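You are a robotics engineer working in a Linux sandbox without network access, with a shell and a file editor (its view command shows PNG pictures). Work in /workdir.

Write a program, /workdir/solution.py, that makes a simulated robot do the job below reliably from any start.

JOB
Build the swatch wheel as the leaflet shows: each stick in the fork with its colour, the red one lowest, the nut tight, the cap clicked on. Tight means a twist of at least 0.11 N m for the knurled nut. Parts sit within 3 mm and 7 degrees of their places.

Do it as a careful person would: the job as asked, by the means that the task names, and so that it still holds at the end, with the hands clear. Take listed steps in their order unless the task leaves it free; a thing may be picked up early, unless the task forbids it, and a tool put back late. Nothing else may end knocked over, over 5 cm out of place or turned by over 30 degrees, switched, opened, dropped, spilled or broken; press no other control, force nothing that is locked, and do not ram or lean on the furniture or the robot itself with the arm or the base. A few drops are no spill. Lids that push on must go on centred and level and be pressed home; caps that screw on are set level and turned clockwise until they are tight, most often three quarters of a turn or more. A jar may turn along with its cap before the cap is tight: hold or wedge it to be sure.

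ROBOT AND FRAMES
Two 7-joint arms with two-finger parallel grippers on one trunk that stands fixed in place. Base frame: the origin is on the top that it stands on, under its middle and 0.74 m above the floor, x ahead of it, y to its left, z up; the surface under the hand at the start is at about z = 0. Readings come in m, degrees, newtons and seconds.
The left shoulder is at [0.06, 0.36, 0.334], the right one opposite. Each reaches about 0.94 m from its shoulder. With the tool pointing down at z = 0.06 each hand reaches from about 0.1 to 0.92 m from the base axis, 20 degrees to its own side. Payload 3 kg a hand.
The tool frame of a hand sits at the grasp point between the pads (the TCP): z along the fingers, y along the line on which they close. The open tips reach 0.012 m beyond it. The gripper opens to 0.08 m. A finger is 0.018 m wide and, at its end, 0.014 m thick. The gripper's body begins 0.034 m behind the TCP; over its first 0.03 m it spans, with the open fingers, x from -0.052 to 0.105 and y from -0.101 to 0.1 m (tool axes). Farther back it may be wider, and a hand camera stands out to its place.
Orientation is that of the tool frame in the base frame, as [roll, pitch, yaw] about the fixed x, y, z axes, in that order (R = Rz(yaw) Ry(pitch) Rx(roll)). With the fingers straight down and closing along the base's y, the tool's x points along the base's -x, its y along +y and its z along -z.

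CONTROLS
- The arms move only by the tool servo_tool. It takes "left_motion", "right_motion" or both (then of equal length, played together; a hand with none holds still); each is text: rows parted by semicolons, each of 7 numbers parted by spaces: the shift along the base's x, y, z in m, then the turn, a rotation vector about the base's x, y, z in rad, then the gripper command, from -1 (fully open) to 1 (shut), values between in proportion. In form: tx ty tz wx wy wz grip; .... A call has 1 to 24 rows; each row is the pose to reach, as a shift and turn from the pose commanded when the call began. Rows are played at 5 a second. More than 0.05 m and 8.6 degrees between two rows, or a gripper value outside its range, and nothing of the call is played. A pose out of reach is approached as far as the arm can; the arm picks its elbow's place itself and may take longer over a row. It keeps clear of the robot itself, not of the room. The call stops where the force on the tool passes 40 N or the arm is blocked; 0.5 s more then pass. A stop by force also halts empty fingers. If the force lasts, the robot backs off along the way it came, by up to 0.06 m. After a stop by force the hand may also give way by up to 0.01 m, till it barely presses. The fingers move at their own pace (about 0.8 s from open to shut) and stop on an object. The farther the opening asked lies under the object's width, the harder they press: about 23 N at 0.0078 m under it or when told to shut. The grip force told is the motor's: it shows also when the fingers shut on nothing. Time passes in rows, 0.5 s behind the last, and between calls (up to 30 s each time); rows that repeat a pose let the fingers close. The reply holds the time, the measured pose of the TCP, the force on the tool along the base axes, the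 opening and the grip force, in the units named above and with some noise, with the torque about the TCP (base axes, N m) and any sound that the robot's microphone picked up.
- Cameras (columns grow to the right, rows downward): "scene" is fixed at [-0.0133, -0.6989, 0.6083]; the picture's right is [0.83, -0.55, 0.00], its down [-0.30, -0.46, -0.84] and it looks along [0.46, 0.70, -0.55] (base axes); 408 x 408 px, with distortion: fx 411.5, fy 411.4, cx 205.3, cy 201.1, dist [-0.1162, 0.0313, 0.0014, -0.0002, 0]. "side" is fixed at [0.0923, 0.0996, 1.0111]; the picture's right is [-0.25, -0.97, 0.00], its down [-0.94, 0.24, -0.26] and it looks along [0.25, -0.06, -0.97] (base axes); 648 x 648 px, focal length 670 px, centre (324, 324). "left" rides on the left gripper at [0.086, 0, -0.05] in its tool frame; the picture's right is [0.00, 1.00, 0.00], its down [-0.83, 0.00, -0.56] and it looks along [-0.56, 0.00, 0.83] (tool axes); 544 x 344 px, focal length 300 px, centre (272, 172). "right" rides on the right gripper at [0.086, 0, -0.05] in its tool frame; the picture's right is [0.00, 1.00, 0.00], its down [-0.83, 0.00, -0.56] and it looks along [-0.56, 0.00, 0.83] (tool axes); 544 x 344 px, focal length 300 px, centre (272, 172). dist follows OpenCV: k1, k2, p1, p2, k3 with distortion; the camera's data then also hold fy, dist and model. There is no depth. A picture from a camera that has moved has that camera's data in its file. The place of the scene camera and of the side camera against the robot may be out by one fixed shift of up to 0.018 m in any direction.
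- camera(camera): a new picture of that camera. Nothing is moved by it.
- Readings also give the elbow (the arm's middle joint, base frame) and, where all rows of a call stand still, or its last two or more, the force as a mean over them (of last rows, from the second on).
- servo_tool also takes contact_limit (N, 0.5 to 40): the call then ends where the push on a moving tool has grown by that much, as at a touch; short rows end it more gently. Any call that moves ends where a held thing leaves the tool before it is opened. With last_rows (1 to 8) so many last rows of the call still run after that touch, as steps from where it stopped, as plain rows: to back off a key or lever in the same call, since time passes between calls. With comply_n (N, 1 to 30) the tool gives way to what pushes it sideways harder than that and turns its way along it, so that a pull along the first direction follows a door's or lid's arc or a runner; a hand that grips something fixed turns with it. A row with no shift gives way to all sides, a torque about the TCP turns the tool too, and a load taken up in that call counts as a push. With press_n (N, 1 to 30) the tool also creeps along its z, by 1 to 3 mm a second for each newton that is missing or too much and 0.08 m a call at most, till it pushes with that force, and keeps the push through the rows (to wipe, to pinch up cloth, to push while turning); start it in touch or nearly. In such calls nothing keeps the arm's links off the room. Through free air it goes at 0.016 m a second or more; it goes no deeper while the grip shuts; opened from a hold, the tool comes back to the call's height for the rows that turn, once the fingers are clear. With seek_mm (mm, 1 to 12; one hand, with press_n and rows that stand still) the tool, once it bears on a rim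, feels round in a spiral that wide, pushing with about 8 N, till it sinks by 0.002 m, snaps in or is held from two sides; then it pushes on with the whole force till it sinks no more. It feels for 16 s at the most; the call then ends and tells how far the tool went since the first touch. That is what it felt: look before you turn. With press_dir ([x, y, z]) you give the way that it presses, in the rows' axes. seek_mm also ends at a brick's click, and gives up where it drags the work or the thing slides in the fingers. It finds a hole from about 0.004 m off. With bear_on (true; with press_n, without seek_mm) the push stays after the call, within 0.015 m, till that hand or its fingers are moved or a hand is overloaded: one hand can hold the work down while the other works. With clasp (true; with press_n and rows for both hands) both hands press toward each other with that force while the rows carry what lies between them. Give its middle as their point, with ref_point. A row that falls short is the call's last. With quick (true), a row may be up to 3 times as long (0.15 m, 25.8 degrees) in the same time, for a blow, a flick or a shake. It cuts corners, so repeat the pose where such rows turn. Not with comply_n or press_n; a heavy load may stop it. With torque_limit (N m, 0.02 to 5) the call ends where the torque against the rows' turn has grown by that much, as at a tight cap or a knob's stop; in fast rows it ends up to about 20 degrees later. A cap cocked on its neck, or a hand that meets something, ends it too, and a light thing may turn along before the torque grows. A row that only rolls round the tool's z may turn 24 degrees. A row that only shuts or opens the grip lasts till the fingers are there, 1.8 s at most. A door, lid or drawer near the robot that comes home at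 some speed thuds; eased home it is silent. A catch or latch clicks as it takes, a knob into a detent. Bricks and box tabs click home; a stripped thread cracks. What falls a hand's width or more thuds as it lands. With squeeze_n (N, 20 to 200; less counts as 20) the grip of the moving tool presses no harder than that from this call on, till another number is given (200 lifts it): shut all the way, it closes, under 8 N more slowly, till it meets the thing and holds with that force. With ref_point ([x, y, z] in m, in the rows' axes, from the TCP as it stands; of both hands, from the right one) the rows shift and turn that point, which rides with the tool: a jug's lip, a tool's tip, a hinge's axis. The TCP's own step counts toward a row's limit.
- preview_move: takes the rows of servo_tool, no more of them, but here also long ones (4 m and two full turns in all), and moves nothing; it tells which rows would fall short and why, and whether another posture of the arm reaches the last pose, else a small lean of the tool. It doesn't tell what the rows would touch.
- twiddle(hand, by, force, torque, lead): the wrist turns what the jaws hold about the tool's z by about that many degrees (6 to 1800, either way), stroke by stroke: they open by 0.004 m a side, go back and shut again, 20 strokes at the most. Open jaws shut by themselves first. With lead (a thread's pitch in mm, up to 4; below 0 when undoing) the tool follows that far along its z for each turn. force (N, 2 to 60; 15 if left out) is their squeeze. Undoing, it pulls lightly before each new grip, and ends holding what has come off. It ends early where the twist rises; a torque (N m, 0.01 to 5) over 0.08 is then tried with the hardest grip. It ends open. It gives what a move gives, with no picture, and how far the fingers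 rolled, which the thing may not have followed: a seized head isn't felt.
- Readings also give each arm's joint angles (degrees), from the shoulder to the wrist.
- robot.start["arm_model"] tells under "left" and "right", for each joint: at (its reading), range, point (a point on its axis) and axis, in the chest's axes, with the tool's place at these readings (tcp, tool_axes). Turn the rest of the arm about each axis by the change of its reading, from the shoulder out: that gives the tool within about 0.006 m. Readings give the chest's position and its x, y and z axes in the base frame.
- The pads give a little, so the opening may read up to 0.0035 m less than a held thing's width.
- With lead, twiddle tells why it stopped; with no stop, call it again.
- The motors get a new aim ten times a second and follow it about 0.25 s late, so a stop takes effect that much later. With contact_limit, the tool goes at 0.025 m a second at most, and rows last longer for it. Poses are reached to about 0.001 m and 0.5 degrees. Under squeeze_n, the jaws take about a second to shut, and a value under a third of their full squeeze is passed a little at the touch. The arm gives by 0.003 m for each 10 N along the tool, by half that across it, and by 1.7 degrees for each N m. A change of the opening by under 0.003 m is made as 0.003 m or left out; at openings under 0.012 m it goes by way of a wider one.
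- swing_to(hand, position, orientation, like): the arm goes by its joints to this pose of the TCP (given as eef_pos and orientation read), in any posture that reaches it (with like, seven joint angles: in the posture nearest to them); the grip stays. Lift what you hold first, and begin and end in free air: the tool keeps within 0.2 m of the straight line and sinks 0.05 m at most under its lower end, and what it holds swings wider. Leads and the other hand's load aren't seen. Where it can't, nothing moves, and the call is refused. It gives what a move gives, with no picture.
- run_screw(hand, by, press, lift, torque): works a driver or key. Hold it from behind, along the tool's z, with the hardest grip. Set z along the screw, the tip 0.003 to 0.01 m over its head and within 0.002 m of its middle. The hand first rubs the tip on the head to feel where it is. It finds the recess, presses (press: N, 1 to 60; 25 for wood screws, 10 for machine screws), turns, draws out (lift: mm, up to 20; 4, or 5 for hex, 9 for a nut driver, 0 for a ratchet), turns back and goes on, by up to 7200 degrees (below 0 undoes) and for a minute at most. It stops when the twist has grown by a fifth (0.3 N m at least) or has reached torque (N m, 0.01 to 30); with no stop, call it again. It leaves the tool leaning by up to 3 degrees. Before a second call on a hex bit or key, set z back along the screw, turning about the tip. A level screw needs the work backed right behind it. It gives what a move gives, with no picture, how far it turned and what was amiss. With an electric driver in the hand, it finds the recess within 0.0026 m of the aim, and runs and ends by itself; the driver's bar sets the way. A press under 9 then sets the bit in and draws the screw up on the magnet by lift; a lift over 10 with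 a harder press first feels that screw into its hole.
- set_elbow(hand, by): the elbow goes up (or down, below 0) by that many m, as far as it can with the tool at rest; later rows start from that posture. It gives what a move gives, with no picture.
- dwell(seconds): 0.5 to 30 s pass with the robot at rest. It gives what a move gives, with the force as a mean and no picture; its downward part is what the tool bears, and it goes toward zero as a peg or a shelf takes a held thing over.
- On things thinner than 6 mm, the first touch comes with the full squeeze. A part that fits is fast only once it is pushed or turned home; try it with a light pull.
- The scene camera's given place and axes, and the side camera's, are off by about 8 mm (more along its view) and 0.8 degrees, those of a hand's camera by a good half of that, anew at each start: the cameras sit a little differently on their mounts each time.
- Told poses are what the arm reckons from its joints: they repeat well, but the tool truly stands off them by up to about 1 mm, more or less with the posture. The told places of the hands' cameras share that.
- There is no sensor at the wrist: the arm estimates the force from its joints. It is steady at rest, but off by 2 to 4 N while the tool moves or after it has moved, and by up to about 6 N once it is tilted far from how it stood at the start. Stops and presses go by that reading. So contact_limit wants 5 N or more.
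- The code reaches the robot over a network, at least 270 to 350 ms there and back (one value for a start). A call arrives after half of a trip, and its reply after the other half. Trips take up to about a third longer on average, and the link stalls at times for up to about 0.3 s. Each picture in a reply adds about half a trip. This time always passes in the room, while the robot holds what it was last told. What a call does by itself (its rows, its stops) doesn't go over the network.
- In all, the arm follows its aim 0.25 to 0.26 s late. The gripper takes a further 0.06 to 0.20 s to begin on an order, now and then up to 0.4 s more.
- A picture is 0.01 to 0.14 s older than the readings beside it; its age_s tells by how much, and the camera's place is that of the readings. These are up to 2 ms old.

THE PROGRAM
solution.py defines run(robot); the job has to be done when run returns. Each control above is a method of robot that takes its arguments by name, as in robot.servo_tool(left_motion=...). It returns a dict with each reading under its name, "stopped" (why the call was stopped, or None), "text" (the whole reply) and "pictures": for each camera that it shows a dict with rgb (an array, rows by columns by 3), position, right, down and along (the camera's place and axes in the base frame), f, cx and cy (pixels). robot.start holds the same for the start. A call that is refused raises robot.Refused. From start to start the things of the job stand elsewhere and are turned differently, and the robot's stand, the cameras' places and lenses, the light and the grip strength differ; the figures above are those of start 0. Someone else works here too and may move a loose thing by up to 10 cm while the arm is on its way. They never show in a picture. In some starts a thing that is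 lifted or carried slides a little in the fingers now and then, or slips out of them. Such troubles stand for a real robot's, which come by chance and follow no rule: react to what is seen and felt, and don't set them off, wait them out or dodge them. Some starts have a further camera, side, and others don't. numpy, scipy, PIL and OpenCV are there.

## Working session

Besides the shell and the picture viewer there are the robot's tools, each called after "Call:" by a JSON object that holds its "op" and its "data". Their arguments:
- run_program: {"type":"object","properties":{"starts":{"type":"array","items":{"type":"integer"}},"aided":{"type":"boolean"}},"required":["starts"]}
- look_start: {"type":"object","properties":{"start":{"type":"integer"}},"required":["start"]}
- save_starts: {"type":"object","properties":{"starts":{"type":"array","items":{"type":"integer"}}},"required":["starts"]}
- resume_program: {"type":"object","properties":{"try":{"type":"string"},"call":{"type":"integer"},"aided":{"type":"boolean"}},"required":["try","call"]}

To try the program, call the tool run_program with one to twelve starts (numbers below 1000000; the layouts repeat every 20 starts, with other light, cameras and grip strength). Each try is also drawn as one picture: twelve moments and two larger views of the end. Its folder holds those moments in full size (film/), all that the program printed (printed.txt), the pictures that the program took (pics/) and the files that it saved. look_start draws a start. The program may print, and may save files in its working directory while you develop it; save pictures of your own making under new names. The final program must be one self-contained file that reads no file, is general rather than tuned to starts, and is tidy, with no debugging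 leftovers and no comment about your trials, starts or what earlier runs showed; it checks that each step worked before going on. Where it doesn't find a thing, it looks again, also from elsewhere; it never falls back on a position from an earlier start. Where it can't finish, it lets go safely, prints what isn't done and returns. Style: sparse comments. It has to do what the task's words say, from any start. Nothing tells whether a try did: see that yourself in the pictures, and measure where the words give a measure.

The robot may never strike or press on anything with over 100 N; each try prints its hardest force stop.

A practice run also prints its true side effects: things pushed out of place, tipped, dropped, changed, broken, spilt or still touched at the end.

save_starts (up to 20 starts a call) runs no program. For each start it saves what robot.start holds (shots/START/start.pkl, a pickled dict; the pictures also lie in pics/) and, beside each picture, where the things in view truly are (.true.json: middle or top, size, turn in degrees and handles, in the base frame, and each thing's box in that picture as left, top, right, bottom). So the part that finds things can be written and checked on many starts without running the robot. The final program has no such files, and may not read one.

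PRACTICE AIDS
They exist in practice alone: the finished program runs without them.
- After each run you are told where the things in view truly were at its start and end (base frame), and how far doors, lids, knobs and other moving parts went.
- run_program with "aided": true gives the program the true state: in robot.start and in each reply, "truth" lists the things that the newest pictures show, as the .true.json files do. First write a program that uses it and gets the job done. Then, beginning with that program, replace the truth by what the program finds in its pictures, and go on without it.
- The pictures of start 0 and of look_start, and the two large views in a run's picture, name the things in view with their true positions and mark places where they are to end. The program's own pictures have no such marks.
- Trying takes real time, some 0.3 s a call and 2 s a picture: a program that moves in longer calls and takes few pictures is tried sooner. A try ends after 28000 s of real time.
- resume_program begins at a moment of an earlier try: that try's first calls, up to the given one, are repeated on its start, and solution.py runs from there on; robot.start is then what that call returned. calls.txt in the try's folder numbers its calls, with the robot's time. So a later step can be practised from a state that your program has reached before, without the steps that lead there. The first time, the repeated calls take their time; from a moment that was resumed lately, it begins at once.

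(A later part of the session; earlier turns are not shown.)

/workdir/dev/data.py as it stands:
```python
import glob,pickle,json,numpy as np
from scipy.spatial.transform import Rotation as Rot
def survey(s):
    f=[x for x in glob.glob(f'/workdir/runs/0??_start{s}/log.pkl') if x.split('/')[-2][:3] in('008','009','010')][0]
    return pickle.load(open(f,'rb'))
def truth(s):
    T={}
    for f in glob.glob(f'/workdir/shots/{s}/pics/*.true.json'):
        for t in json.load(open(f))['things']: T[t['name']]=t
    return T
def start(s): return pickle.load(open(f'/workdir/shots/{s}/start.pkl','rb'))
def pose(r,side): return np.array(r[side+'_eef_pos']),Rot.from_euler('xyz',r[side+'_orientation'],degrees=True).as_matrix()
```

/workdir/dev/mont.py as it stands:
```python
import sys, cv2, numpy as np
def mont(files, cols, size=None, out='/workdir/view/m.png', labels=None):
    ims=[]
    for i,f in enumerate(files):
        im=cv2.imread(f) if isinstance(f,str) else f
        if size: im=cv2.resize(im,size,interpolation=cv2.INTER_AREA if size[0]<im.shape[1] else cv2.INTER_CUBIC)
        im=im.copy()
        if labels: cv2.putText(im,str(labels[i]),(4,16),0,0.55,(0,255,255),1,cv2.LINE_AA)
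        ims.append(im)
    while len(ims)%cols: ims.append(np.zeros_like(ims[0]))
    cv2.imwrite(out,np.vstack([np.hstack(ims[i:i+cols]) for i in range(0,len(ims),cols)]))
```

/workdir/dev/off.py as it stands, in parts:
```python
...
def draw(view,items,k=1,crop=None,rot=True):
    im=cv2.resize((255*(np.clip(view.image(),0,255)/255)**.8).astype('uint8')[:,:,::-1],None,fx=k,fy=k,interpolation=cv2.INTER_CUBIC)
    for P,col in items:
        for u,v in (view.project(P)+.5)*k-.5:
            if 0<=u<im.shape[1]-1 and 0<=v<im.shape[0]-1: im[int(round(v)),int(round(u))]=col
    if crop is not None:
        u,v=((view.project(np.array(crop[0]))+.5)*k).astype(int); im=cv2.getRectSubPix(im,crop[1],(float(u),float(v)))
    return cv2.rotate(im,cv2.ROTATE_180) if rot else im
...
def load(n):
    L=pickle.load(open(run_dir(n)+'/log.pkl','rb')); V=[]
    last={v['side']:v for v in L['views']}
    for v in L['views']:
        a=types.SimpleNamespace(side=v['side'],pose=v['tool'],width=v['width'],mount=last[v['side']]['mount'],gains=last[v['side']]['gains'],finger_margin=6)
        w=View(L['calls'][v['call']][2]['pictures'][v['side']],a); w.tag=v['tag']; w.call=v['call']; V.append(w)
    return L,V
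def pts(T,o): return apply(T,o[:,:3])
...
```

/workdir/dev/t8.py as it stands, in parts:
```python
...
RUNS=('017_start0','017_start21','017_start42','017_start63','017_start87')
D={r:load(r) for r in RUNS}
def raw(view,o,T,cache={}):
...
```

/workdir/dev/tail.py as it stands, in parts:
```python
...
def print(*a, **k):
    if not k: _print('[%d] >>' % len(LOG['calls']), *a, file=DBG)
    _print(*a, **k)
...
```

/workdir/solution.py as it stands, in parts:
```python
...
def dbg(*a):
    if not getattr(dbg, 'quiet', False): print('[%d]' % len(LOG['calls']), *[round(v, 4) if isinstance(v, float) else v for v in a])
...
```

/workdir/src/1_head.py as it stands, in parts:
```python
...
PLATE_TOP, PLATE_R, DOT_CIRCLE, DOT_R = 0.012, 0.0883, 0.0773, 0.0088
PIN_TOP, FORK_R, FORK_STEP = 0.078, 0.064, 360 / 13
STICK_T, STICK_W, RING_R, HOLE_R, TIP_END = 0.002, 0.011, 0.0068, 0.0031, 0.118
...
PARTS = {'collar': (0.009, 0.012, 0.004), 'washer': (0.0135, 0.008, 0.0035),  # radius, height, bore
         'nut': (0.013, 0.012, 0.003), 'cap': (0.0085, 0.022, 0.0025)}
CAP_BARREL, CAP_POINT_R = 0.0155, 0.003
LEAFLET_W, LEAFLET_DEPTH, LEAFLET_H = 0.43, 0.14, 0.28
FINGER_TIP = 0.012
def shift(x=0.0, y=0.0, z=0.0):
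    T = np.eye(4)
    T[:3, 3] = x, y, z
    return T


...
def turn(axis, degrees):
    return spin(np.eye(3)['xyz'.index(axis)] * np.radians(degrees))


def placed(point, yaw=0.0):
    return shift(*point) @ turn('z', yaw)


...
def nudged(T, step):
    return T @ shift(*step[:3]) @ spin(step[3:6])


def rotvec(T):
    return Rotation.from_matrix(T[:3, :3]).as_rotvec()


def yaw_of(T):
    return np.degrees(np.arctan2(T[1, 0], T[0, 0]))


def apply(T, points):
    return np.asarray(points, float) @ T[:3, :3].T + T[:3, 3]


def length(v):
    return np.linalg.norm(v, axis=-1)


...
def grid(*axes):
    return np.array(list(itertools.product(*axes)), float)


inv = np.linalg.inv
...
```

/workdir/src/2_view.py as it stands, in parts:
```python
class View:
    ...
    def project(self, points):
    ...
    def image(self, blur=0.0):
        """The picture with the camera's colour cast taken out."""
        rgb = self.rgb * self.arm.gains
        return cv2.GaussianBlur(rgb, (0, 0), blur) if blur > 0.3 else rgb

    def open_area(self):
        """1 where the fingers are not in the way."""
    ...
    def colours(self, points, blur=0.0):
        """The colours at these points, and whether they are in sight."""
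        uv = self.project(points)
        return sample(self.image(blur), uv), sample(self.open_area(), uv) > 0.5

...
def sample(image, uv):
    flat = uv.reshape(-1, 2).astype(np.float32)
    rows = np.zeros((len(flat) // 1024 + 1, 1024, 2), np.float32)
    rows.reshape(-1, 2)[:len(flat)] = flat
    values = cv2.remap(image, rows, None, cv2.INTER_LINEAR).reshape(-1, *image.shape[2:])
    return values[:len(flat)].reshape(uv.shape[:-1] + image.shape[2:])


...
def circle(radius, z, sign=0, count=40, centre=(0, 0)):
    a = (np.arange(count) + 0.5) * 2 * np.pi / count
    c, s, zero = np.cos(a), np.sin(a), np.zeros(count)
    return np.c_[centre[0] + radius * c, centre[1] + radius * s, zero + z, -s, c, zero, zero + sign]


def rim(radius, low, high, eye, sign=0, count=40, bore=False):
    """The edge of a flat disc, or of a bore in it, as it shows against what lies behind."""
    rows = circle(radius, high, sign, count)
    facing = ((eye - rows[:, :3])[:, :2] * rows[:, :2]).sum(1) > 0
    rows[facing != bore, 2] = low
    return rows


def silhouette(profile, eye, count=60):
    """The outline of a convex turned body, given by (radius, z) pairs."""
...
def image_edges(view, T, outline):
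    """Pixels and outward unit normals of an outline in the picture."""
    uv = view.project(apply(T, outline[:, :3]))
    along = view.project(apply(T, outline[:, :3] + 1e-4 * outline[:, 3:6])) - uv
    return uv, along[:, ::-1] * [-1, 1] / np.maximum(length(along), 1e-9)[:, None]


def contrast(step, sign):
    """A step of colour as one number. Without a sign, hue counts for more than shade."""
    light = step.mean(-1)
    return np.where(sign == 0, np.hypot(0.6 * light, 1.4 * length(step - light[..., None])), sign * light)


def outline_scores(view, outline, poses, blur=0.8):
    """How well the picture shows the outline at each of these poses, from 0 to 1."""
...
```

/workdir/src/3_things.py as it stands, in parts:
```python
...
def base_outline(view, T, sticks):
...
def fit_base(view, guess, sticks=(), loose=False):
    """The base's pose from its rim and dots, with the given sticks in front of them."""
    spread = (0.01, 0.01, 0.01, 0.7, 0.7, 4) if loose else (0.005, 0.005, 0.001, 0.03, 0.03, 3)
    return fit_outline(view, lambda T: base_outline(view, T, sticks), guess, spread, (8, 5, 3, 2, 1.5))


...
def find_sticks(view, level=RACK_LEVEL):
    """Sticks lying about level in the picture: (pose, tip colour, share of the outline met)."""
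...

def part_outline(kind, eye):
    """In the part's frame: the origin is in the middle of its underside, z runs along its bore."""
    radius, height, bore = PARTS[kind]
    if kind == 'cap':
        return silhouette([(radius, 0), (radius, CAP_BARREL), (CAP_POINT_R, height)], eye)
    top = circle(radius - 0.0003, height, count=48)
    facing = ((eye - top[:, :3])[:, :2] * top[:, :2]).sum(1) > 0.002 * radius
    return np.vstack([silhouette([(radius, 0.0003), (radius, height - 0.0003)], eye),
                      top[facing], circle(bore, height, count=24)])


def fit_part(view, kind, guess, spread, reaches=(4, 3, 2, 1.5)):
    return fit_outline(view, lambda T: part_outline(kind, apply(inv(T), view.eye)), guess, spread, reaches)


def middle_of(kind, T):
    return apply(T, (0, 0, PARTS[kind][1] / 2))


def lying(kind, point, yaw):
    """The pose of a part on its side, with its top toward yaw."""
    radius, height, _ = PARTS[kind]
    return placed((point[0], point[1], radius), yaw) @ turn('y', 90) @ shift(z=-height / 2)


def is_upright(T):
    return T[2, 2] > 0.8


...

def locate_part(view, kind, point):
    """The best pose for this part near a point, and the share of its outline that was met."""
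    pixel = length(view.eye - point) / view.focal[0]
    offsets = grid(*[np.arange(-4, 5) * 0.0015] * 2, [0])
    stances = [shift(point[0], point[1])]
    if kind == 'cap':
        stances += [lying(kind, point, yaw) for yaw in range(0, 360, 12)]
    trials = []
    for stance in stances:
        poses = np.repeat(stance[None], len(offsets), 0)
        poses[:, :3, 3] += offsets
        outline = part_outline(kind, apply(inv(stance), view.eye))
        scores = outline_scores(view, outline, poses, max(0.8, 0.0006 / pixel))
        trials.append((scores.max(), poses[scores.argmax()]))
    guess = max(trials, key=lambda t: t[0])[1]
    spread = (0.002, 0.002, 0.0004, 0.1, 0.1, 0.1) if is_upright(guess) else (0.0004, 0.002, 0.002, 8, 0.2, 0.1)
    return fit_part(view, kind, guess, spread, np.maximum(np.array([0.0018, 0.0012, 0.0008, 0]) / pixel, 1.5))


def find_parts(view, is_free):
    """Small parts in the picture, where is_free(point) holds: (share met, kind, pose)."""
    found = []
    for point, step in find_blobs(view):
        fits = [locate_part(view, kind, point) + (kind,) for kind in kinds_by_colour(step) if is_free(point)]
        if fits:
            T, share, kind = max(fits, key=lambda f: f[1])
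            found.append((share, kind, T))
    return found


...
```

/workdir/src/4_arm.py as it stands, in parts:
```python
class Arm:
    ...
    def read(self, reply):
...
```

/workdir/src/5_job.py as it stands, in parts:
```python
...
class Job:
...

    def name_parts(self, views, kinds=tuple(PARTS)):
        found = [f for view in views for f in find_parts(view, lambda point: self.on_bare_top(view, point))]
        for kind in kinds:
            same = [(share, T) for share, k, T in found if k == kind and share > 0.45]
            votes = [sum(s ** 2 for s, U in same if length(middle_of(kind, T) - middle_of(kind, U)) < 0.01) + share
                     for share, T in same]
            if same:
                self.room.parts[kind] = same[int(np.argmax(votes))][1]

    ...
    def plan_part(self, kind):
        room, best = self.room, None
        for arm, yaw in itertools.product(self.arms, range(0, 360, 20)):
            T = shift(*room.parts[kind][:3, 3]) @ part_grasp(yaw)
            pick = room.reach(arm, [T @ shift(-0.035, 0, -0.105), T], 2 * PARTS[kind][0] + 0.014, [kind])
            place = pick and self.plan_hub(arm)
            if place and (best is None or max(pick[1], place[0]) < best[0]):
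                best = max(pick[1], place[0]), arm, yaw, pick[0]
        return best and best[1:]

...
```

```bash
cd /workdir; sed -i 's/^PLATE_TOP, PLATE_R, DOT_CIRCLE, DOT_R = .*/PLATE_TOP, PLATE_R, DOT_CIRCLE, DOT_R = 0.012, 0.0897, 0.0785, 0.0089/' src/1_head.py
cat >> dev/off.py <<'E'
def recal(L,V,B=None,upto=None,verbose=False):
    B=L['base'] if B is None else B
    for side in ('left','right'):
        W=[v for v in V if v.arm.side==side]; seen=[]
        for v in W:
            if upto is not None and v.call>upto: continue
            b,sh=fit_base(v,B,loose=True)
            if sh>.75 and v.colours(pts(b,base_outline(v,b,())))[1].mean()>.55: seen.append((v.tool,inv(v.camera)@b))
        told=W[0].arm.mount
        def misses(x):
            rows=[x[:3]/.01,x[3:6]/.015,x[8:9]/.0002]
            for tool,base in seen:
                e=inv(placed(x[6:9],x[9]))@tool@nudged(told,x)@base; far=length(base[:3,3])**2
                rows+=[e[:3,3]/(.0003+far*np.array([.003,.003,.008])),rotvec(e)/(.015,.015,.003)]
            return np.concatenate(rows)
        f=least_squares(misses,np.r_[np.zeros(6),B[:3,3],yaw_of(B)],loss='soft_l1',x_scale=[.001]*9+[.1])
        if verbose: print(side,len(seen),f.x[:9]*1e3,'cost %.1f'%f.cost)
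        for v in W: v.arm.mount=nudged(told,f.x)
    return placed((*f.x[6:8],0),f.x[9])
E
cd dev; sed -i 's/^D={r:load(r) for r in RUNS}/D={r:load(r) for r in RUNS}\nfor r in RUNS: recal(*D[r],verbose=True)\nPARTS["cap"]=(.0077,.022,.003)/' t8.py; python3 t8.py
```

```text
left 11 [ -0.29   0.5   -3.02   1.19   1.7   -1.36 319.26  -0.26  -0.02] cost 4.2
right 9 [  0.23   0.42  -3.01   0.83  -1.08  -0.09 320.15  -0.04  -0.02] cost 3.0
left 9 [ -0.54   0.67  -3.1    1.85   3.1   -0.53 369.58 -99.06  -0.03] cost 3.0
right 9 [  0.13   0.58  -3.09   1.6   -1.43   0.11 369.5  -99.8    0.01] cost 4.9
left 8 [  -0.6     0.54   -3.08    1.16    3.25   -0.49  319.56 -150.08   -0.03] cost 3.4
right 8 [   0.09    0.33   -3.11    0.53   -1.42    0.39  319.85 -149.97   -0.  ] cost 2.9
left 9 [ -0.57   0.71  -3.09   1.96   2.96  -0.37 370.15 -49.68  -0.02] cost 2.9
right 9 [  0.19   0.59  -3.04   1.51  -1.09  -0.5  370.27 -49.67  -0.02] cost 2.9
left 8 [  -0.63    0.45   -3.07    0.81    3.2     0.32  320.08 -149.58   -0.02] cost 2.2
right 8 [  -0.05    0.33   -3.1     0.42   -0.61    0.53  320.4  -149.76   -0.01] cost 2.7
collar [ 9.  12.   0.1  3.9  2.9  1. ] 0.423
collar [ 9.  12.   0.1  3.9  2.9  1. ] 0.427
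collar [ 9.  12.   0.1  3.9  2.9  1. ] 0.427
  H 0.011 0.37378638890736915
  H 0.0115 0.40072932799162614
  H 0.012 0.4270054952682971
  H 0.0125 0.44055517773823866
  H 0.013000000000000001 0.44076665170387025
washer [13.4  7.   0.1  3.9  2.9  1. ] 0.430
washer [13.4  7.   0.1  3.9  2.9  1. ] 0.433
washer [13.4  7.   0.1  3.9  2.9  1. ] 0.433
  H 0.006 0.4035965441571587
  H 0.006500000000000001 0.41382413635553034
  H 0.007 0.4327073309732763
  H 0.0075 0.4551004134825461
  H 0.008 0.46927409555579547
nut [12.5 11.   0.1  3.   2.6  0.4] 0.520
nut [12.5 11.   0.1  3.   2.6  0.4] 0.523
nut [12.5 11.   0.1  3.   2.6  0.4] 0.523
  H 0.009999999999999998 0.4889204894705003
  H 0.010499999999999999 0.5041221099177269
  H 0.011 0.5228170458066754
  H 0.0115 0.5403370939752258
  H 0.012 0.5544833417303856
cap [ 7.7 21.7 16.   3.6  0.9] 0.290
cap [ 7.7 21.5 16.1  3.6  1.2] 0.298
cap [ 7.7 21.4 16.1  3.6  1.3] 0.300
```

View /workdir/view/a.png

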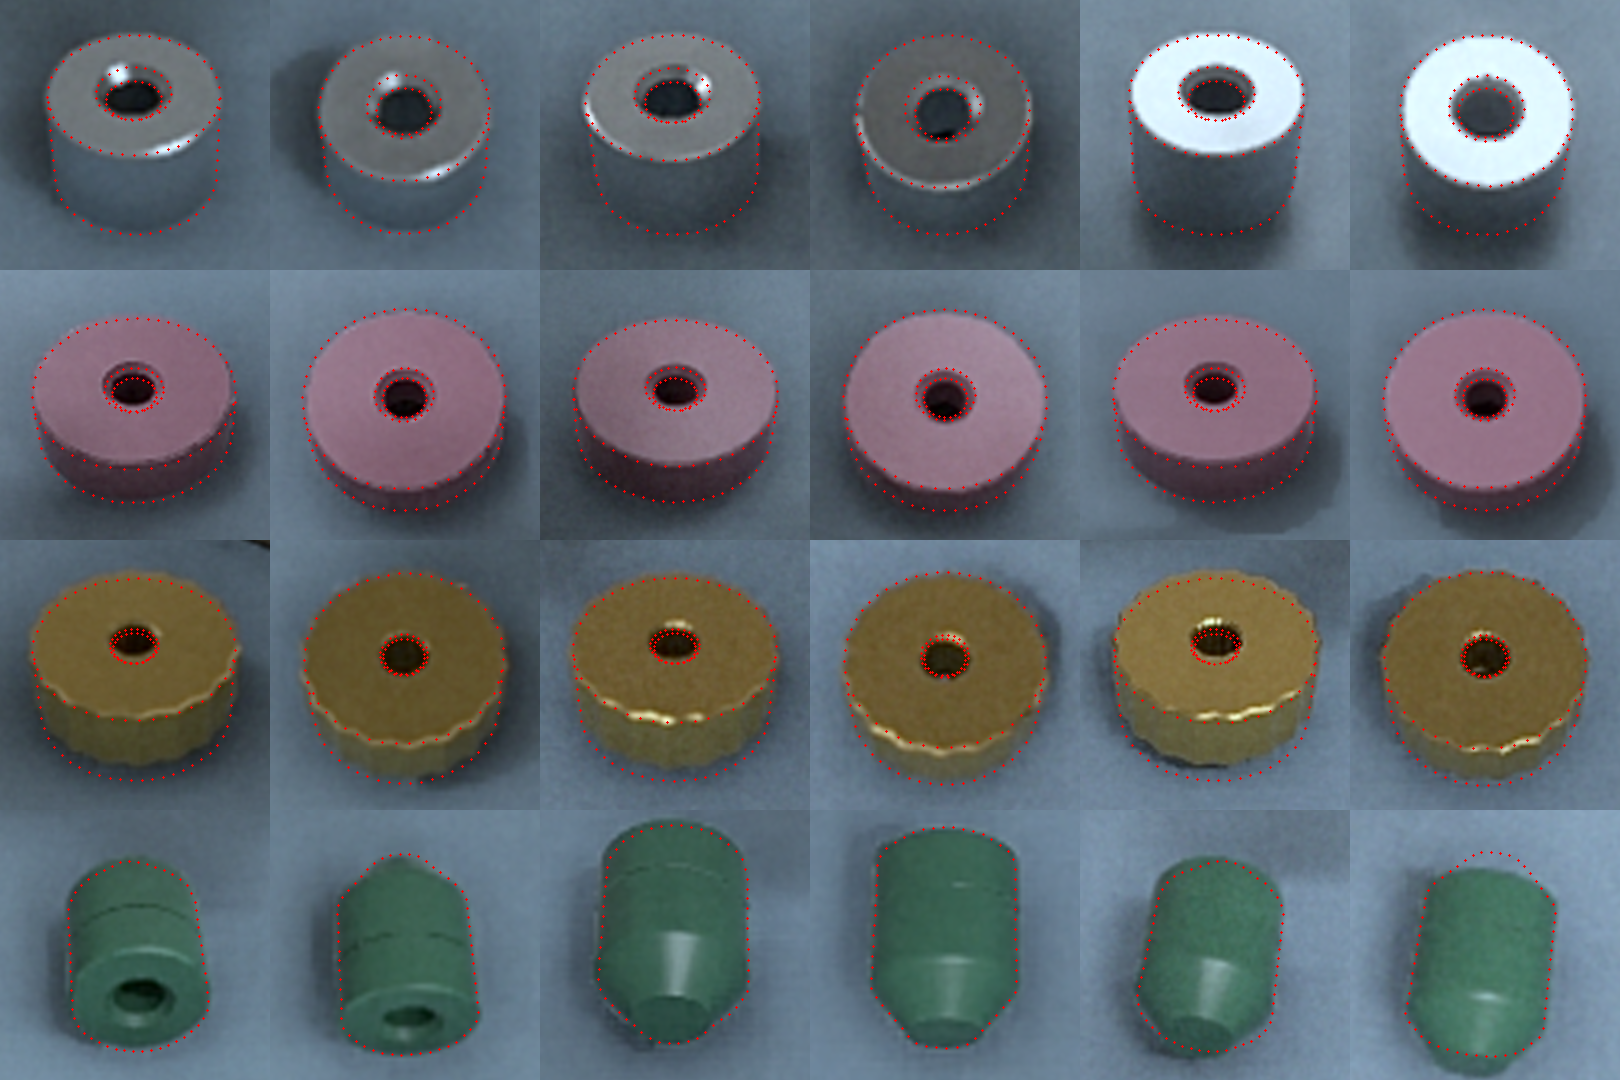

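```bash
cd /workdir; sed -i 's/^PLATE_TOP, PLATE_R, DOT_CIRCLE, DOT_R = .*/PLATE_TOP, PLATE_R, DOT_CIRCLE, DOT_R = 0.012, 0.0895, 0.0783, 0.0089/' src/1_head.py
cd dev; cat > t10.py <<'E'
from off import *
import off
from scipy.optimize import minimize
def raw(view,o,T,cache={}):
    if id(view) not in cache: cache[id(view)]=view.image(.5),view.open_area()
    im,cl=cache[id(view)]; uv,n=image_edges(view,T,o)
    st=sample(im,uv-.7*n)-sample(im,uv+.7*n)
    return (np.tanh(contrast(st,o[:,6])/60)*sample(cl,uv)).mean()
NM=lambda f,n,s=.5: minimize(f,np.zeros(n),method='Nelder-Mead',options=dict(initial_simplex=np.r_[np.zeros((1,n)),np.eye(n)*s],xatol=.02,fatol=1e-4,maxfev=3000))
KEEP=[]
for run,upto,pairs in (('014',110,[(28+7*k,29+7*k) for k in range(10)]),('015',100,None)):
    L,V=load(run); KEEP.append(V); B=recal(L,V,placed((.3195,0,0),180),upto,True)
    idx=[i for i,v in enumerate(V) if v.tag.startswith('take_stick')]
    for i in idx[::2]:
        a,b=V[i],V[i+1]
        c=[s[0] for s in find_sticks(a)]; T=min(c,key=lambda T:length(apply(T,(.04,0,0))[:2]-b.tool[:2,3]))
        def ring(v,T,R,h):
            eye=apply(inv(T),v.eye); r=rim(R,-.0008,.0008,eye,1,44); return np.vstack([r[r[:,0]<.003],rim(h,-.0008,.0008,eye,-1,24,bore=True)])
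        mv=lambda x: T@shift(*(x[:3]*1e-3))
        r=NM(lambda x:-sum(raw(v,ring(v,mv(x),RING_R+x[3]*3e-4,HOLE_R+x[4]*3e-4),mv(x)) for v in (a,b)),5); S=mv(r.x)
        def shaft(x): return np.vstack([grid(np.arange(.008,.07,.003),[s*(STICK_W/2+x[0]*3e-4)+x[1]*3e-4],[.0008],[-s],[0],[0],[1]) for s in(-1,1)])
        w=NM(lambda x:-sum(raw(v,shaft(x),S@turn('z',x[2]*.3)) for v in (a,b)),3)
        print(a.arm.side,'z %.2f R %.2f hole %.2f W %.2f'%(S[2,3]*1e3,(RING_R+r.x[3]*3e-4)*1e3,(HOLE_R+r.x[4]*3e-4)*1e3,(STICK_W+w.x[0]*6e-4)*1e3))
    print('base z',[round(fit_base(v,B,loose=True)[0][2,3]*1e3,1) for v in V if v.tag.startswith(('bring','add_ring'))])
    if run=='014':
        ims=[]
        for i in (27,25,26,31,6,8):
            v=V[i]; b,_=fit_base(v,B)
            o=silhouette([(.0025,.055),(.0025,.077),(.0015,.078)],apply(inv(b),v.eye),90)
            k=110*length(v.eye-apply(b,(0,0,.07)))*.8
            c=apply(b,(0,0,.07)); im=draw(v,[],k,(c,(270,400)),rot=False)
            for u in (v.project(pts(b,o))-v.project(c))*k+(134.5,199.5): cv2.circle(im,tuple(int(round(a)) for a in u),1,(0,0,255),-1)
            ims.append(cv2.rotate(im,cv2.ROTATE_180))
        mont(ims,6,None,'/workdir/view/a.png')
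E
python3 t10.py
```

```text
left 17 [ -0.13   0.13  -2.65  -0.48   0.62   2.78 319.21  -0.3   -0.05] cost 5.4
right 9 [  0.36   0.54  -2.53   1.5   -2.08   0.67 320.15  -0.01  -0.01] cost 3.2
left z 17.76 R 6.94 hole 3.14 W 11.07
left z 16.62 R 7.03 hole 3.17 W 11.21
left z 17.40 R 6.95 hole 3.14 W 11.12
left z 17.91 R 6.95 hole 3.16 W 11.09
left z 18.44 R 6.97 hole 3.11 W 11.12
left z 15.58 R 7.08 hole 3.17 W 11.27
left z 17.85 R 6.97 hole 3.18 W 11.10
left z 17.16 R 7.03 hole 3.15 W 11.18
left z 18.23 R 6.91 hole 3.10 W 11.02
left z 17.79 R 6.98 hole 3.16 W 11.18
base z [np.float64(-0.3), np.float64(0.2), np.float64(-0.4)]
left 9 [ -0.15   0.19  -2.58  -0.31   1.05  -1.07 319.32  -0.3   -0.02] cost 3.1
right 12 [  0.5    0.25  -2.69   0.02  -2.25  -0.62 320.05  -0.09  -0.04] cost 4.0
right z 19.18 R 6.85 hole 3.14 W 10.88
right z 16.96 R 6.94 hole 3.21 W 11.21
base z [np.float64(0.1), np.float64(-0.2), np.float64(-0.3)]
```

View /workdir/view/a.png

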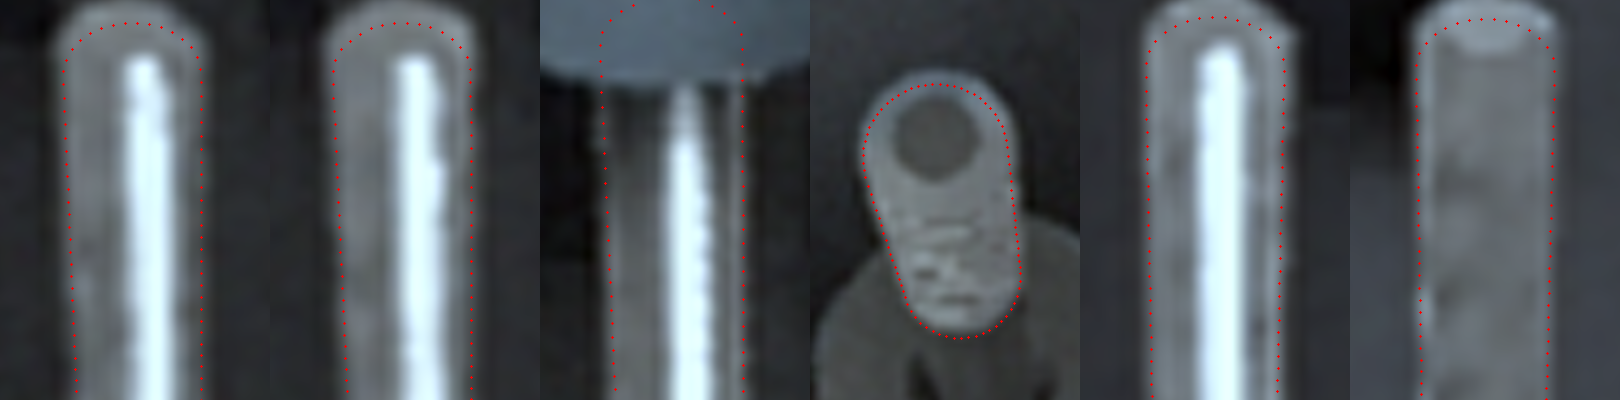

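```bash
cd /workdir; python3 - <<'E'
p='src/1_head.py'; s=open(p).read()
a=s.index("PIN_TOP, FORK_R"); b=s.index("LEAFLET_W, ")
s=s[:a]+'''PIN_TOP, FORK_R, FORK_STEP = 0.079, 0.065, 360 / 13
STICK_T, STICK_W, RING_R, HOLE_R, TIP_END = 0.002, 0.0111, 0.007, 0.00315, 0.119
RACK_LEVEL, FIRST_LEVEL = 0.017, 0.025
PROFILES = {  # (radius, z) from the bottom up
    'collar': [(0.009, 0.0), (0.009, 0.012)], 'washer': [(0.0133, 0.0), (0.0133, 0.008)],
    'nut': [(0.0124, 0.002), (0.0124, 0.012)], 'cap': [(0.0077, 0.0003), (0.0077, 0.016), (0.0036, 0.0218)]}
RADIUS = {kind: profile[0][0] for kind, profile in PROFILES.items()}
HEIGHT = {kind: profile[-1][1] for kind, profile in PROFILES.items()}
'''+s[b:]
open(p,'w').write(s)
import re
p='src/3_things.py'; s=open(p).read()
a=s.index("def part_outline"); b=s.index("def fit_part")
s=s[:a]+'''def part_outline(kind, eye):
    """In the part's frame: the origin is in the middle of its underside, z runs along its bore."""
    rows, (radius, height) = [silhouette(PROFILES[kind], eye)], PROFILES[kind][-1]
    if kind != 'cap' and eye[2] > height + 0.3 * length(eye):
        top = circle(radius - 0.0001, height, count=48)
        rows.append(top[((eye - top[:, :3])[:, :2] * top[:, :2]).sum(1) > 0.002 * radius])
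        if kind == 'nut':
            rows.append(circle(0.0028, height - 0.0002, -1, 24))
        else:
            rows += [circle(0.0039, height, 0, 16), circle(0.0029, height - 0.001, -1, 24)]
    return np.vstack(rows)


'''+s[b:]
s=s.replace("PARTS[kind][1] / 2","HEIGHT[kind] / 2")
s=s.replace("""    radius, height, _ = PARTS[kind]
    return placed((point[0], point[1], radius), yaw) @ turn('y', 90) @ shift(z=-height / 2)""","""    return placed((point[0], point[1], RADIUS[kind]), yaw) @ turn('y', 90) @ shift(z=-HEIGHT[kind] / 2)""")
a=s.index("def locate_part"); b=s.index("def find_parts")
s=s[:a]+'''def locate_part(view, kind, point, tipped=False):
    """The best pose for this part near a point on the top, and how well it shows there.

    The cap is tried on its side too, and with tipped so are the others.
    """
    pixel = length(view.eye - point) / view.focal[0]
    offsets = grid(*[np.arange(-5, 6) * 0.0012] * 2, [0])
    stances = [shift(point[0], point[1])]
    if kind == 'cap' or tipped:
        stances += [lying(kind, point, yaw) for yaw in range(0, 360, 10)]
    trials, fits = [], []
    for stance in stances:
        poses = np.repeat(stance[None], len(offsets), 0)
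        poses[:, :3, 3] += offsets
        outline = part_outline(kind, apply(inv(stance), view.eye))
        scores = outline_scores(view, outline, poses, max(0.8, 0.0005 / pixel))
        trials.append((scores.max(), poses[scores.argmax()]))
    for _, guess in sorted(trials, key=lambda t: -t[0]):
        if len(fits) < 3 and all(guess[:3, 2] @ T[:3, 2] < 0.8 for T, _ in fits):
            spread = (0.002, 0.002, 0.0003, 0.1, 0.1, 0.1) if is_upright(guess) else (0.0003, 0.002, 0.002, 8, 0.2, 0.1)
            T, share = fit_part(view, kind, guess, spread, np.maximum(np.array([15, 10, 7, 0]) * 1e-4 / pixel, 1.5))
            fits.append((T, (share + outline_scores(view, part_outline(kind, apply(inv(T), view.eye)), [T])[0]) / 2))
    return max(fits, key=lambda f: f[1])


'''+s[b:]
open(p,'w').write(s)
p='src/5_job.py'; s=open(p).read()
s=s.replace("PARTS[kind][0]","RADIUS[kind]").replace("tuple(PARTS)","tuple(PROFILES)")
open(p,'w').write(s)
E
cd dev; cat > t11.py <<'E'
from off import *
RUNS=('017_start0','017_start21','017_start42','017_start63','017_start87')
D={r:load(r) for r in RUNS}
for r in RUNS: recal(*D[r])
rng=np.random.default_rng(0)
for kind in PROFILES:
    for r in RUNS:
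        L,V=D[r]; out=[]
        for kd,tag,i,G in L['marks']:
            if kd!=kind or tag in('far','near'): continue
            v=V[i]
            if tag in('grip','air'):
                if kind=='cap': continue
                g=v.tool@shift(z=.014)@turn('y',180); F=g
                P=[g@shift(x) for x in np.arange(-.006,.006,.0003)]
                g=P[outline_scores(v,part_outline(kind,apply(inv(g),v.eye)),P).argmax()]
                T,sh=fit_part(v,kind,g,(.002,.002,.002,.3,2,.01),(3,2,1.5,1.5))
                out.append('%s %s %.2f'%(tag,(inv(F)@T)[:3,3]*1e3,sh))
            else:
                F=V[i-(3 if tag=='mid2' else 2 if tag=='near2' else 4)].tool@shift(z=.014)@turn('y',180)
                T,sh=locate_part(v,kind,G[:3,3]*[1,1,.4]+np.r_[rng.uniform(-.003,.003,2),0])
                out.append('%s %s %.2f'%(tag,apply(inv(F),middle_of(kind,T) if kind=='cap' else T[:3,3])*1e3,sh)+(' %.0f'%np.degrees(np.arctan2(T[1,2],T[0,2])) if kind=='cap' else ''))
        if out: print(kind,' '.join(out))
E
python3 t11.py
```

```text
collar grip [ 1.99  0.2  -0.32] 0.75 air [ 1.72  0.2  -0.17] 0.82 near2 [ 1.31  0.21 -0.15] 0.74 mid2 [ 1.15  0.09 -0.08] 0.76 far2 [ 0.57  0.25 -0.1 ] 0.70
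collar grip [ 0.71  0.11 -0.46] 0.90 air [ 1.06  0.16 -0.7 ] 0.95 near2 [ 0.38  0.15 -0.4 ] 0.70 mid2 [ 0.1   0.03 -0.33] 0.65 far2 [-0.04  0.24 -0.46] 0.64
collar grip [ 0.66 -0.02 -0.51] 0.71 air [ 0.99 -0.03 -0.71] 0.78 near2 [ 0.32  0.19 -0.69] 0.81 mid2 [-0.23  0.12 -0.62] 0.78 far2 [-0.62  0.52 -0.58] 0.74
collar grip [ 1.77 -0.14 -0.21] 0.82 air [ 2.22 -0.14 -0.48] 0.89 near2 [ 1.12 -0.32 -0.05] 0.61 mid2 [ 0.85 -0.24 -0.11] 0.66 far2 [ 1.02 -0.09 -0.11] 0.70
collar grip [ 1.46 -0.02  0.14] 0.80 air [ 1.5  -0.02  0.11] 0.89 near2 [0.01 0.12 0.24] 0.84 mid2 [-0.57  0.54  0.22] 0.84 far2 [-0.45  0.2   0.24] 0.80
washer grip [ 1.3   0.04 -0.84] 0.88 air [ 1.7   0.05 -1.11] 0.90 near2 [ 0.69  0.43 -0.35] 0.84 mid2 [ 0.08  0.11 -0.25] 0.86 far2 [-0.05  0.31 -0.16] 0.86
washer grip [ 1.48 -0.06 -0.42] 0.75 air [ 1.72 -0.06 -0.57] 0.80 near2 [ 1.25  0.17 -0.31] 0.80 mid2 [ 0.85  0.3  -0.12] 0.83 far2 [ 0.22 -0.1   0.03] 0.80
washer grip [ 1.42 -0.1  -0.85] 0.83 air [ 2.04 -0.09 -1.27] 0.92 near2 [ 0.66  0.03 -0.68] 0.87 mid2 [-0.12 -0.1  -0.49] 0.85 far2 [-0.01 -0.02 -0.36] 0.82
nut grip [ 3.77  0.29 -1.52] 0.80 air [ 3.88  0.28 -1.58] 0.74 near2 [0.38 0.36 0.01] 0.79 mid2 [-0.21  0.36  0.04] 0.88 far2 [-0.65  0.13  0.18] 0.87
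nut grip [ 3.73  0.04 -1.83] 0.87 air [ 4.35  0.06 -2.25] 0.86 near2 [-0.04  0.54 -0.15] 0.78 mid2 [-0.65  0.44 -0.04] 0.85 far2 [-0.63  0.41  0.04] 0.85
nut grip [ 1.85 -0.13 -0.84] 0.75 air [ 3.31 -0.13 -1.69] 0.85 near2 [-0.63 -0.65  0.45] 0.87 mid2 [-1.08 -0.44  0.38] 0.86 far2 [-1.04 -0.34  0.36] 0.88
cap near2 [-0.36 -4.27  7.89] 0.81 -5 mid2 [-1.22 -4.41  7.94] 0.75 -7 far2 [-1.29 -4.44  7.96] 0.74 -7
cap near2 [0.85 2.42 7.55] 0.88 175 mid2 [0.7  2.15 7.57] 0.80 174 far2 [0.44 2.15 7.6 ] 0.73 174
cap near2 [-3.22 -1.1   7.84] 0.69 -11 mid2 [-4.6  -1.29  7.88] 0.65 -11 far2 [-5.04 -1.21  7.84] 0.60 -12
cap near2 [ 0.23 -0.71  7.29] 0.67 -20 mid2 [-1.13 -0.48  7.47] 0.57 -21 far2 [-1.22 -0.25  7.5 ] 0.56 -22
cap near2 [ 4.31 -4.28  7.8 ] 0.68 4 mid2 [-0.82 -4.68  7.64] 0.72 -176 far2 [-0.91 -3.22  7.7 ] 0.42 -150
```

```bash
cd /workdir/dev; cat > t12.py <<'E'
from off import *
from scipy.optimize import minimize
RUNS=('017_start0','017_start21','017_start42','017_start63','017_start87')
D={r:load(r) for r in RUNS}
def raw(view,o,T,cache={}):
    if id(view) not in cache: cache[id(view)]=np.log(view.image(.5)+25),view.open_area()
    im,cl=cache[id(view)]; uv,n=image_edges(view,T,o)
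    st=sample(im,uv-.7*n)-sample(im,uv+.7*n)
    return (np.tanh(contrast(st,o[:,6])/.4)*sample(cl,uv)).mean()
NM=lambda f,n,s=.5: minimize(f,np.zeros(n),method='Nelder-Mead',options=dict(initial_simplex=np.r_[np.zeros((1,n)),np.eye(n)*s],xatol=.02,fatol=1e-4,maxfev=3000))
for r in RUNS:
    L,V=D[r]; B=recal(L,V)
    for side in ('left','right'):
        seen=[]
        for v in V:
            if v.arm.side!=side: continue
            b,sh=fit_base(v,B,loose=True)
            if sh>.75 and v.colours(pts(b,base_outline(v,b,())))[1].mean()>.55: seen.append((v.tool,inv(v.camera)@b))
        told=[v for v in V if v.arm.side==side][0].arm.mount
        def misses(x):
            rows=[x[:3]/.01,x[3:6]/.015,x[8:9]/.01]
            for tool,base in seen:
                e=inv(placed(x[6:9],x[9]))@tool@nudged(told,x)@base; far=length(base[:3,3])**2
                rows+=[e[:3,3]/(.0003+far*np.array([.003,.003,.008])),rotvec(e)/(.015,.015,.003)]
            return np.concatenate(rows)
        f=least_squares(misses,np.r_[np.zeros(6),B[:3,3],yaw_of(B)],loss='soft_l1',x_scale=[.001]*9+[.1])
        print(r,side,'free base z %.2f'%(f.x[8]*1e3),'mount',told[:3,3]*1e3)
    for kind in ('collar','washer','nut'):
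        M={tag:(V[i],G) for kd,tag,i,G in L['marks'] if kd==kind}
        if not M: continue
        for names in (('near2','mid2','far2'),('grip','far2')):
            vs=[M[n][0] for n in names]
            T,_=locate_part(M['far2'][0],kind,M['far2'][1][:3,3]*[1,1,.4])
            def o(x): return np.vstack([circle(RADIUS[kind]+x[3]*3e-4,HEIGHT[kind],0,48),circle(.0039 if kind!='nut' else .0029,HEIGHT[kind],0,16)])
            mv=lambda x:T@shift(*(x[:3]*1e-3))
            res=min((NM(lambda x:-sum(raw(v,o(x),mv(x+[0,0,z0,0])) for v in vs),4) for z0 in (0,)),key=lambda r:r.fun)
            print('    ',kind,vs[0].arm.side,names[0],'dz %.2f R %.2f'%(mv(res.x)[2,3]*1e3,RADIUS[kind]*1e3+res.x[3]*.3),end='')
        print()
E
python3 t12.py
```

```text
017_start0 left free base z -0.73 mount [ 95.43  -3.33 -57.73]
017_start0 right free base z -0.60 mount [ 86.63   4.31 -50.38]
     collar left near2 dz 0.39 R 9.15     collar left grip dz 0.52 R 8.66
     nut left near2 dz 0.99 R 12.54     nut left grip dz 1.03 R 12.44
017_start21 left free base z -0.93 mount [ 82.79  -6.01 -52.1 ]
017_start21 right free base z 0.21 mount [ 87.08  -5.81 -57.81]
     collar left near2 dz 0.46 R 9.17     collar left grip dz 0.44 R 9.13
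     washer right near2 dz 0.58 R 12.97     washer right grip dz 0.27 R 12.94
017_start42 left free base z -0.89 mount [ 82.52   3.48 -45.7 ]
017_start42 right free base z -0.09 mount [ 86.7    0.25 -51.95]
     collar left near2 dz 0.63 R 8.82     collar left grip dz 0.91 R 8.72
     washer left near2 dz 0.21 R 13.05     washer left grip dz -0.02 R 13.08
     nut right near2 dz 0.36 R 12.45     nut right grip dz 0.21 R 12.51
017_start63 left free base z -0.61 mount [ 85.65  -1.11 -51.73]
017_start63 right free base z -0.57 mount [ 85.3    0.99 -50.45]
     collar left near2 dz 0.03 R 9.06     collar left grip dz 0.66 R 8.90
     washer left near2 dz 0.05 R 13.13     washer left grip dz 0.47 R 12.97
     nut right near2 dz 0.58 R 12.42     nut right grip dz 0.26 R 12.69
017_start87 left free base z -0.41 mount [ 90.43   3.92 -53.68]
017_start87 right free base z -0.31 mount [ 80.46  -2.71 -48.34]
     collar left near2 dz 0.52 R 8.74     collar left grip dz 1.26 R 8.63
```

```bash
cd /workdir; sed -i 's/^PLATE_TOP, PLATE_R, DOT_CIRCLE, DOT_R = .*/PLATE_TOP, PLATE_R, DOT_CIRCLE, DOT_R = 0.0115, 0.0895, 0.0783, 0.0089/; s/^PIN_TOP, FORK_R, FORK_STEP = 0.079,/PIN_TOP, FORK_R, FORK_STEP = 0.0785,/; s/(0.0133, 0.0), (0.0133, 0.008)/(0.013, 0.0), (0.013, 0.008)/' src/1_head.py
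cd dev; cat > t13.py <<'E'
exec(open('t12.py').read().split('for r in RUNS:')[0])
for r in RUNS:
    L,V=D[r]; B=recal(L,V)
    for kind in ('collar','washer','nut'):
        M={tag:(V[i],G) for kd,tag,i,G in L['marks'] if kd==kind}
        if not M: continue
        vs=[M[n][0] for n in ('grip','near2','far2')]
        T,_=locate_part(M['far2'][0],kind,M['far2'][1][:3,3]*[1,1,.4])
        def o(x): return np.vstack([circle(RADIUS[kind]+x[3]*3e-4,HEIGHT[kind],0,48),circle(.0039 if kind!='nut' else .0029,HEIGHT[kind],0,16)])
        mv=lambda x:T@shift(*(x[:3]*1e-3))
        res=NM(lambda x:-sum(raw(v,o(x),mv(x)) for v in vs),4); S=mv(res.x)
        v=M['air'][0]; S2=v.tool@inv(vs[0].tool)@S; eye=apply(inv(S2),v.eye)
        Z=np.arange(-.002,.005,.0001); sc=[]
        for z in Z:
            c=circle(RADIUS[kind],z,0,96); c=c[(c[:,:2]@eye[:2])>.6*RADIUS[kind]*length(eye[:2])]; sc.append(raw(v,c,S2))
        print(kind,'dz %.2f R %.2f bottom %.1f'%(S[2,3]*1e3,RADIUS[kind]*1e3+res.x[3]*.3,Z[np.argmax(sc)]*1e3),end='   ')
    print()
E
python3 t13.py
```

```text
collar dz 0.14 R 9.15 bottom 0.5   nut dz 0.50 R 12.56 bottom 3.9   
collar dz -0.01 R 9.14 bottom 0.5   washer dz -0.19 R 12.98 bottom 0.3   
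collar dz 0.35 R 8.75 bottom 0.5   washer dz -0.40 R 12.97 bottom 0.3   nut dz 0.02 R 12.51 bottom 4.1   
collar dz -0.33 R 9.13 bottom 0.6   washer dz -0.09 R 12.99 bottom 0.5   nut dz -0.09 R 12.46 bottom 3.5   
collar dz 0.19 R 8.73 bottom 1.0   
```

```bash
cd /workdir; python3 - <<'E'
p='src/1_head.py'; s=open(p).read()
s=s.replace("[(0.009, 0.0), (0.009, 0.012)], 'washer': [(0.013, 0.0),","[(0.009, 0.0005), (0.009, 0.012)], 'washer': [(0.013, 0.0004),").replace("[(0.0124, 0.002), (0.0124, 0.012)]","[(0.0125, 0.0038), (0.0125, 0.012)]")
open(p,'w').write(s)
E
cd dev; python3 t11.py
```

```text
collar grip [ 1.22  0.22 -0.3 ] 0.75 air [0.16 0.19 0.3 ] 0.82 near2 [ 0.69  0.21 -0.09] 0.76 mid2 [ 0.94  0.1  -0.09] 0.76 far2 [ 0.48  0.23 -0.09] 0.71
collar grip [-1.1  -0.01  0.19] 0.89 air [-0.8   0.03 -0.03] 0.95 near2 [-0.1   0.13 -0.4 ] 0.71 mid2 [-0.07  0.01 -0.35] 0.65 far2 [-0.09  0.21 -0.47] 0.64
collar grip [-1.    0.05 -0.04] 0.71 air [-1.03  0.05 -0.03] 0.79 near2 [-0.06  0.2  -0.73] 0.81 mid2 [-0.42  0.11 -0.64] 0.78 far2 [-0.68  0.46 -0.58] 0.73
collar grip [-0.22 -0.18  0.51] 0.83 air [ 0.13 -0.16  0.3 ] 0.91 near2 [ 0.65 -0.33 -0.04] 0.59 mid2 [ 0.68 -0.24 -0.14] 0.65 far2 [ 0.97 -0.11 -0.14] 0.71
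collar grip [-0.18  0.04  0.64] 0.79 air [-0.62  0.06  0.88] 0.90 near2 [-0.37  0.13  0.21] 0.83 mid2 [-0.8   0.55  0.22] 0.84 far2 [-0.53  0.2   0.23] 0.80
washer grip [-1.06 -0.13  0.44] 0.87 air [-0.85 -0.13  0.31] 0.89 near2 [-0.09  0.42 -0.11] 0.91 mid2 [-0.34  0.14 -0.08] 0.90 far2 [-0.21  0.33 -0.04] 0.87
washer grip [-0.96  0.07  0.64] 0.75 air [-0.81  0.07  0.54] 0.80 near2 [ 0.4   0.16 -0.08] 0.90 mid2 [0.44 0.31 0.13] 0.87 far2 [ 0.09 -0.12  0.17] 0.83
washer grip [-0.97 -0.14  0.33] 0.84 air [-0.63 -0.14  0.08] 0.92 near2 [-0.3   0.01 -0.31] 0.90 mid2 [-0.59 -0.06 -0.19] 0.89 far2 [-0.22 -0.03 -0.14] 0.83
nut grip [-1.5   0.17  0.98] 0.91 air [-0.73  0.23  0.56] 0.88 near2 [-0.71  0.35  0.31] 0.93 mid2 [-0.78  0.35  0.24] 0.94 far2 [-0.8   0.13  0.14] 0.91
nut grip [-0.93  0.08  0.24] 0.96 air [-0.39  0.08 -0.1 ] 0.93 near2 [-1.1   0.47  0.09] 0.95 mid2 [-0.95  0.49 -0.09] 0.94 far2 [-0.81  0.46 -0.04] 0.87
nut grip [-2.06 -0.11  0.88] 0.96 air [-1.88 -0.09  0.74] 0.92 near2 [-1.18 -0.69  0.42] 0.95 mid2 [-1.3  -0.42  0.29] 0.94 far2 [-1.19 -0.31  0.3 ] 0.91
cap near2 [-0.65 -4.23  7.83] 0.81 -6 mid2 [-1.33 -4.36  7.93] 0.75 -7 far2 [-1.29 -4.41  7.96] 0.73 -7
cap near2 [0.58 2.39 7.52] 0.84 174 mid2 [-0.05  2.07  7.6 ] 0.77 174 far2 [0.51 2.16 7.61] 0.73 174
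cap near2 [-3.55 -1.11  7.8 ] 0.68 -11 mid2 [-4.76 -1.26  7.86] 0.65 -11 far2 [-5.21 -1.15  7.83] 0.60 -12
cap near2 [-0.62 -0.67  7.42] 0.63 -20 mid2 [-1.37 -0.32  7.49] 0.58 -22 far2 [-1.3  -0.22  7.5 ] 0.55 -22
cap near2 [ 3.89 -4.26  7.72] 0.66 4 mid2 [-1.88 -4.48  7.68] 0.68 -178 far2 [-0.94 -3.11  7.7 ] 0.43 -150
```

```bash
cd /workdir/dev; cat >> off.py <<'E'
def zoom(v,c,outl,size=270,span=.04):
    k=size/(span*300/length(v.eye-c)); im=draw(v,[],k,(c,(size,size)),rot=False)
    for P,col in outl:
        for u in (v.project(P)-v.project(c))*k+(size-1)/2: cv2.circle(im,tuple(int(round(a)) for a in u),1,col,-1)
    return cv2.rotate(im,cv2.ROTATE_180)
def zpart(v,kind,T,**k): return zoom(v,middle_of(kind,T),[(pts(T,part_outline(kind,apply(inv(T),v.eye))),(0,0,255))],**k)
E
cat > t14.py <<'E'
from off import *
RUNS=('017_start0','017_start21','017_start42','017_start63','017_start87')
ims=[];rng=np.random.default_rng(0)
for r in RUNS[2:]:
    L,V=load(r); recal(L,V)
    for kd,tag,i,G in L['marks']:
        if kd=='cap' and tag in('far','near','near2','mid2','far2'):
            T,sh=locate_part(V[i],'cap',G[:3,3]*[1,1,.5]); ims.append(zpart(V[i],'cap',T)); print(tag,'%.2f'%sh,end=' ')
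    print()
mont(ims,5,None,'/workdir/view/a.png')
E
python3 t14.py
```

```text
far 0.64 near 0.79 near2 0.67 mid2 0.65 far2 0.61 
far 0.56 near 0.62 near2 0.66 mid2 0.58 far2 0.55 
far 0.65 near 0.79 near2 0.75 mid2 0.66 far2 0.65 
```

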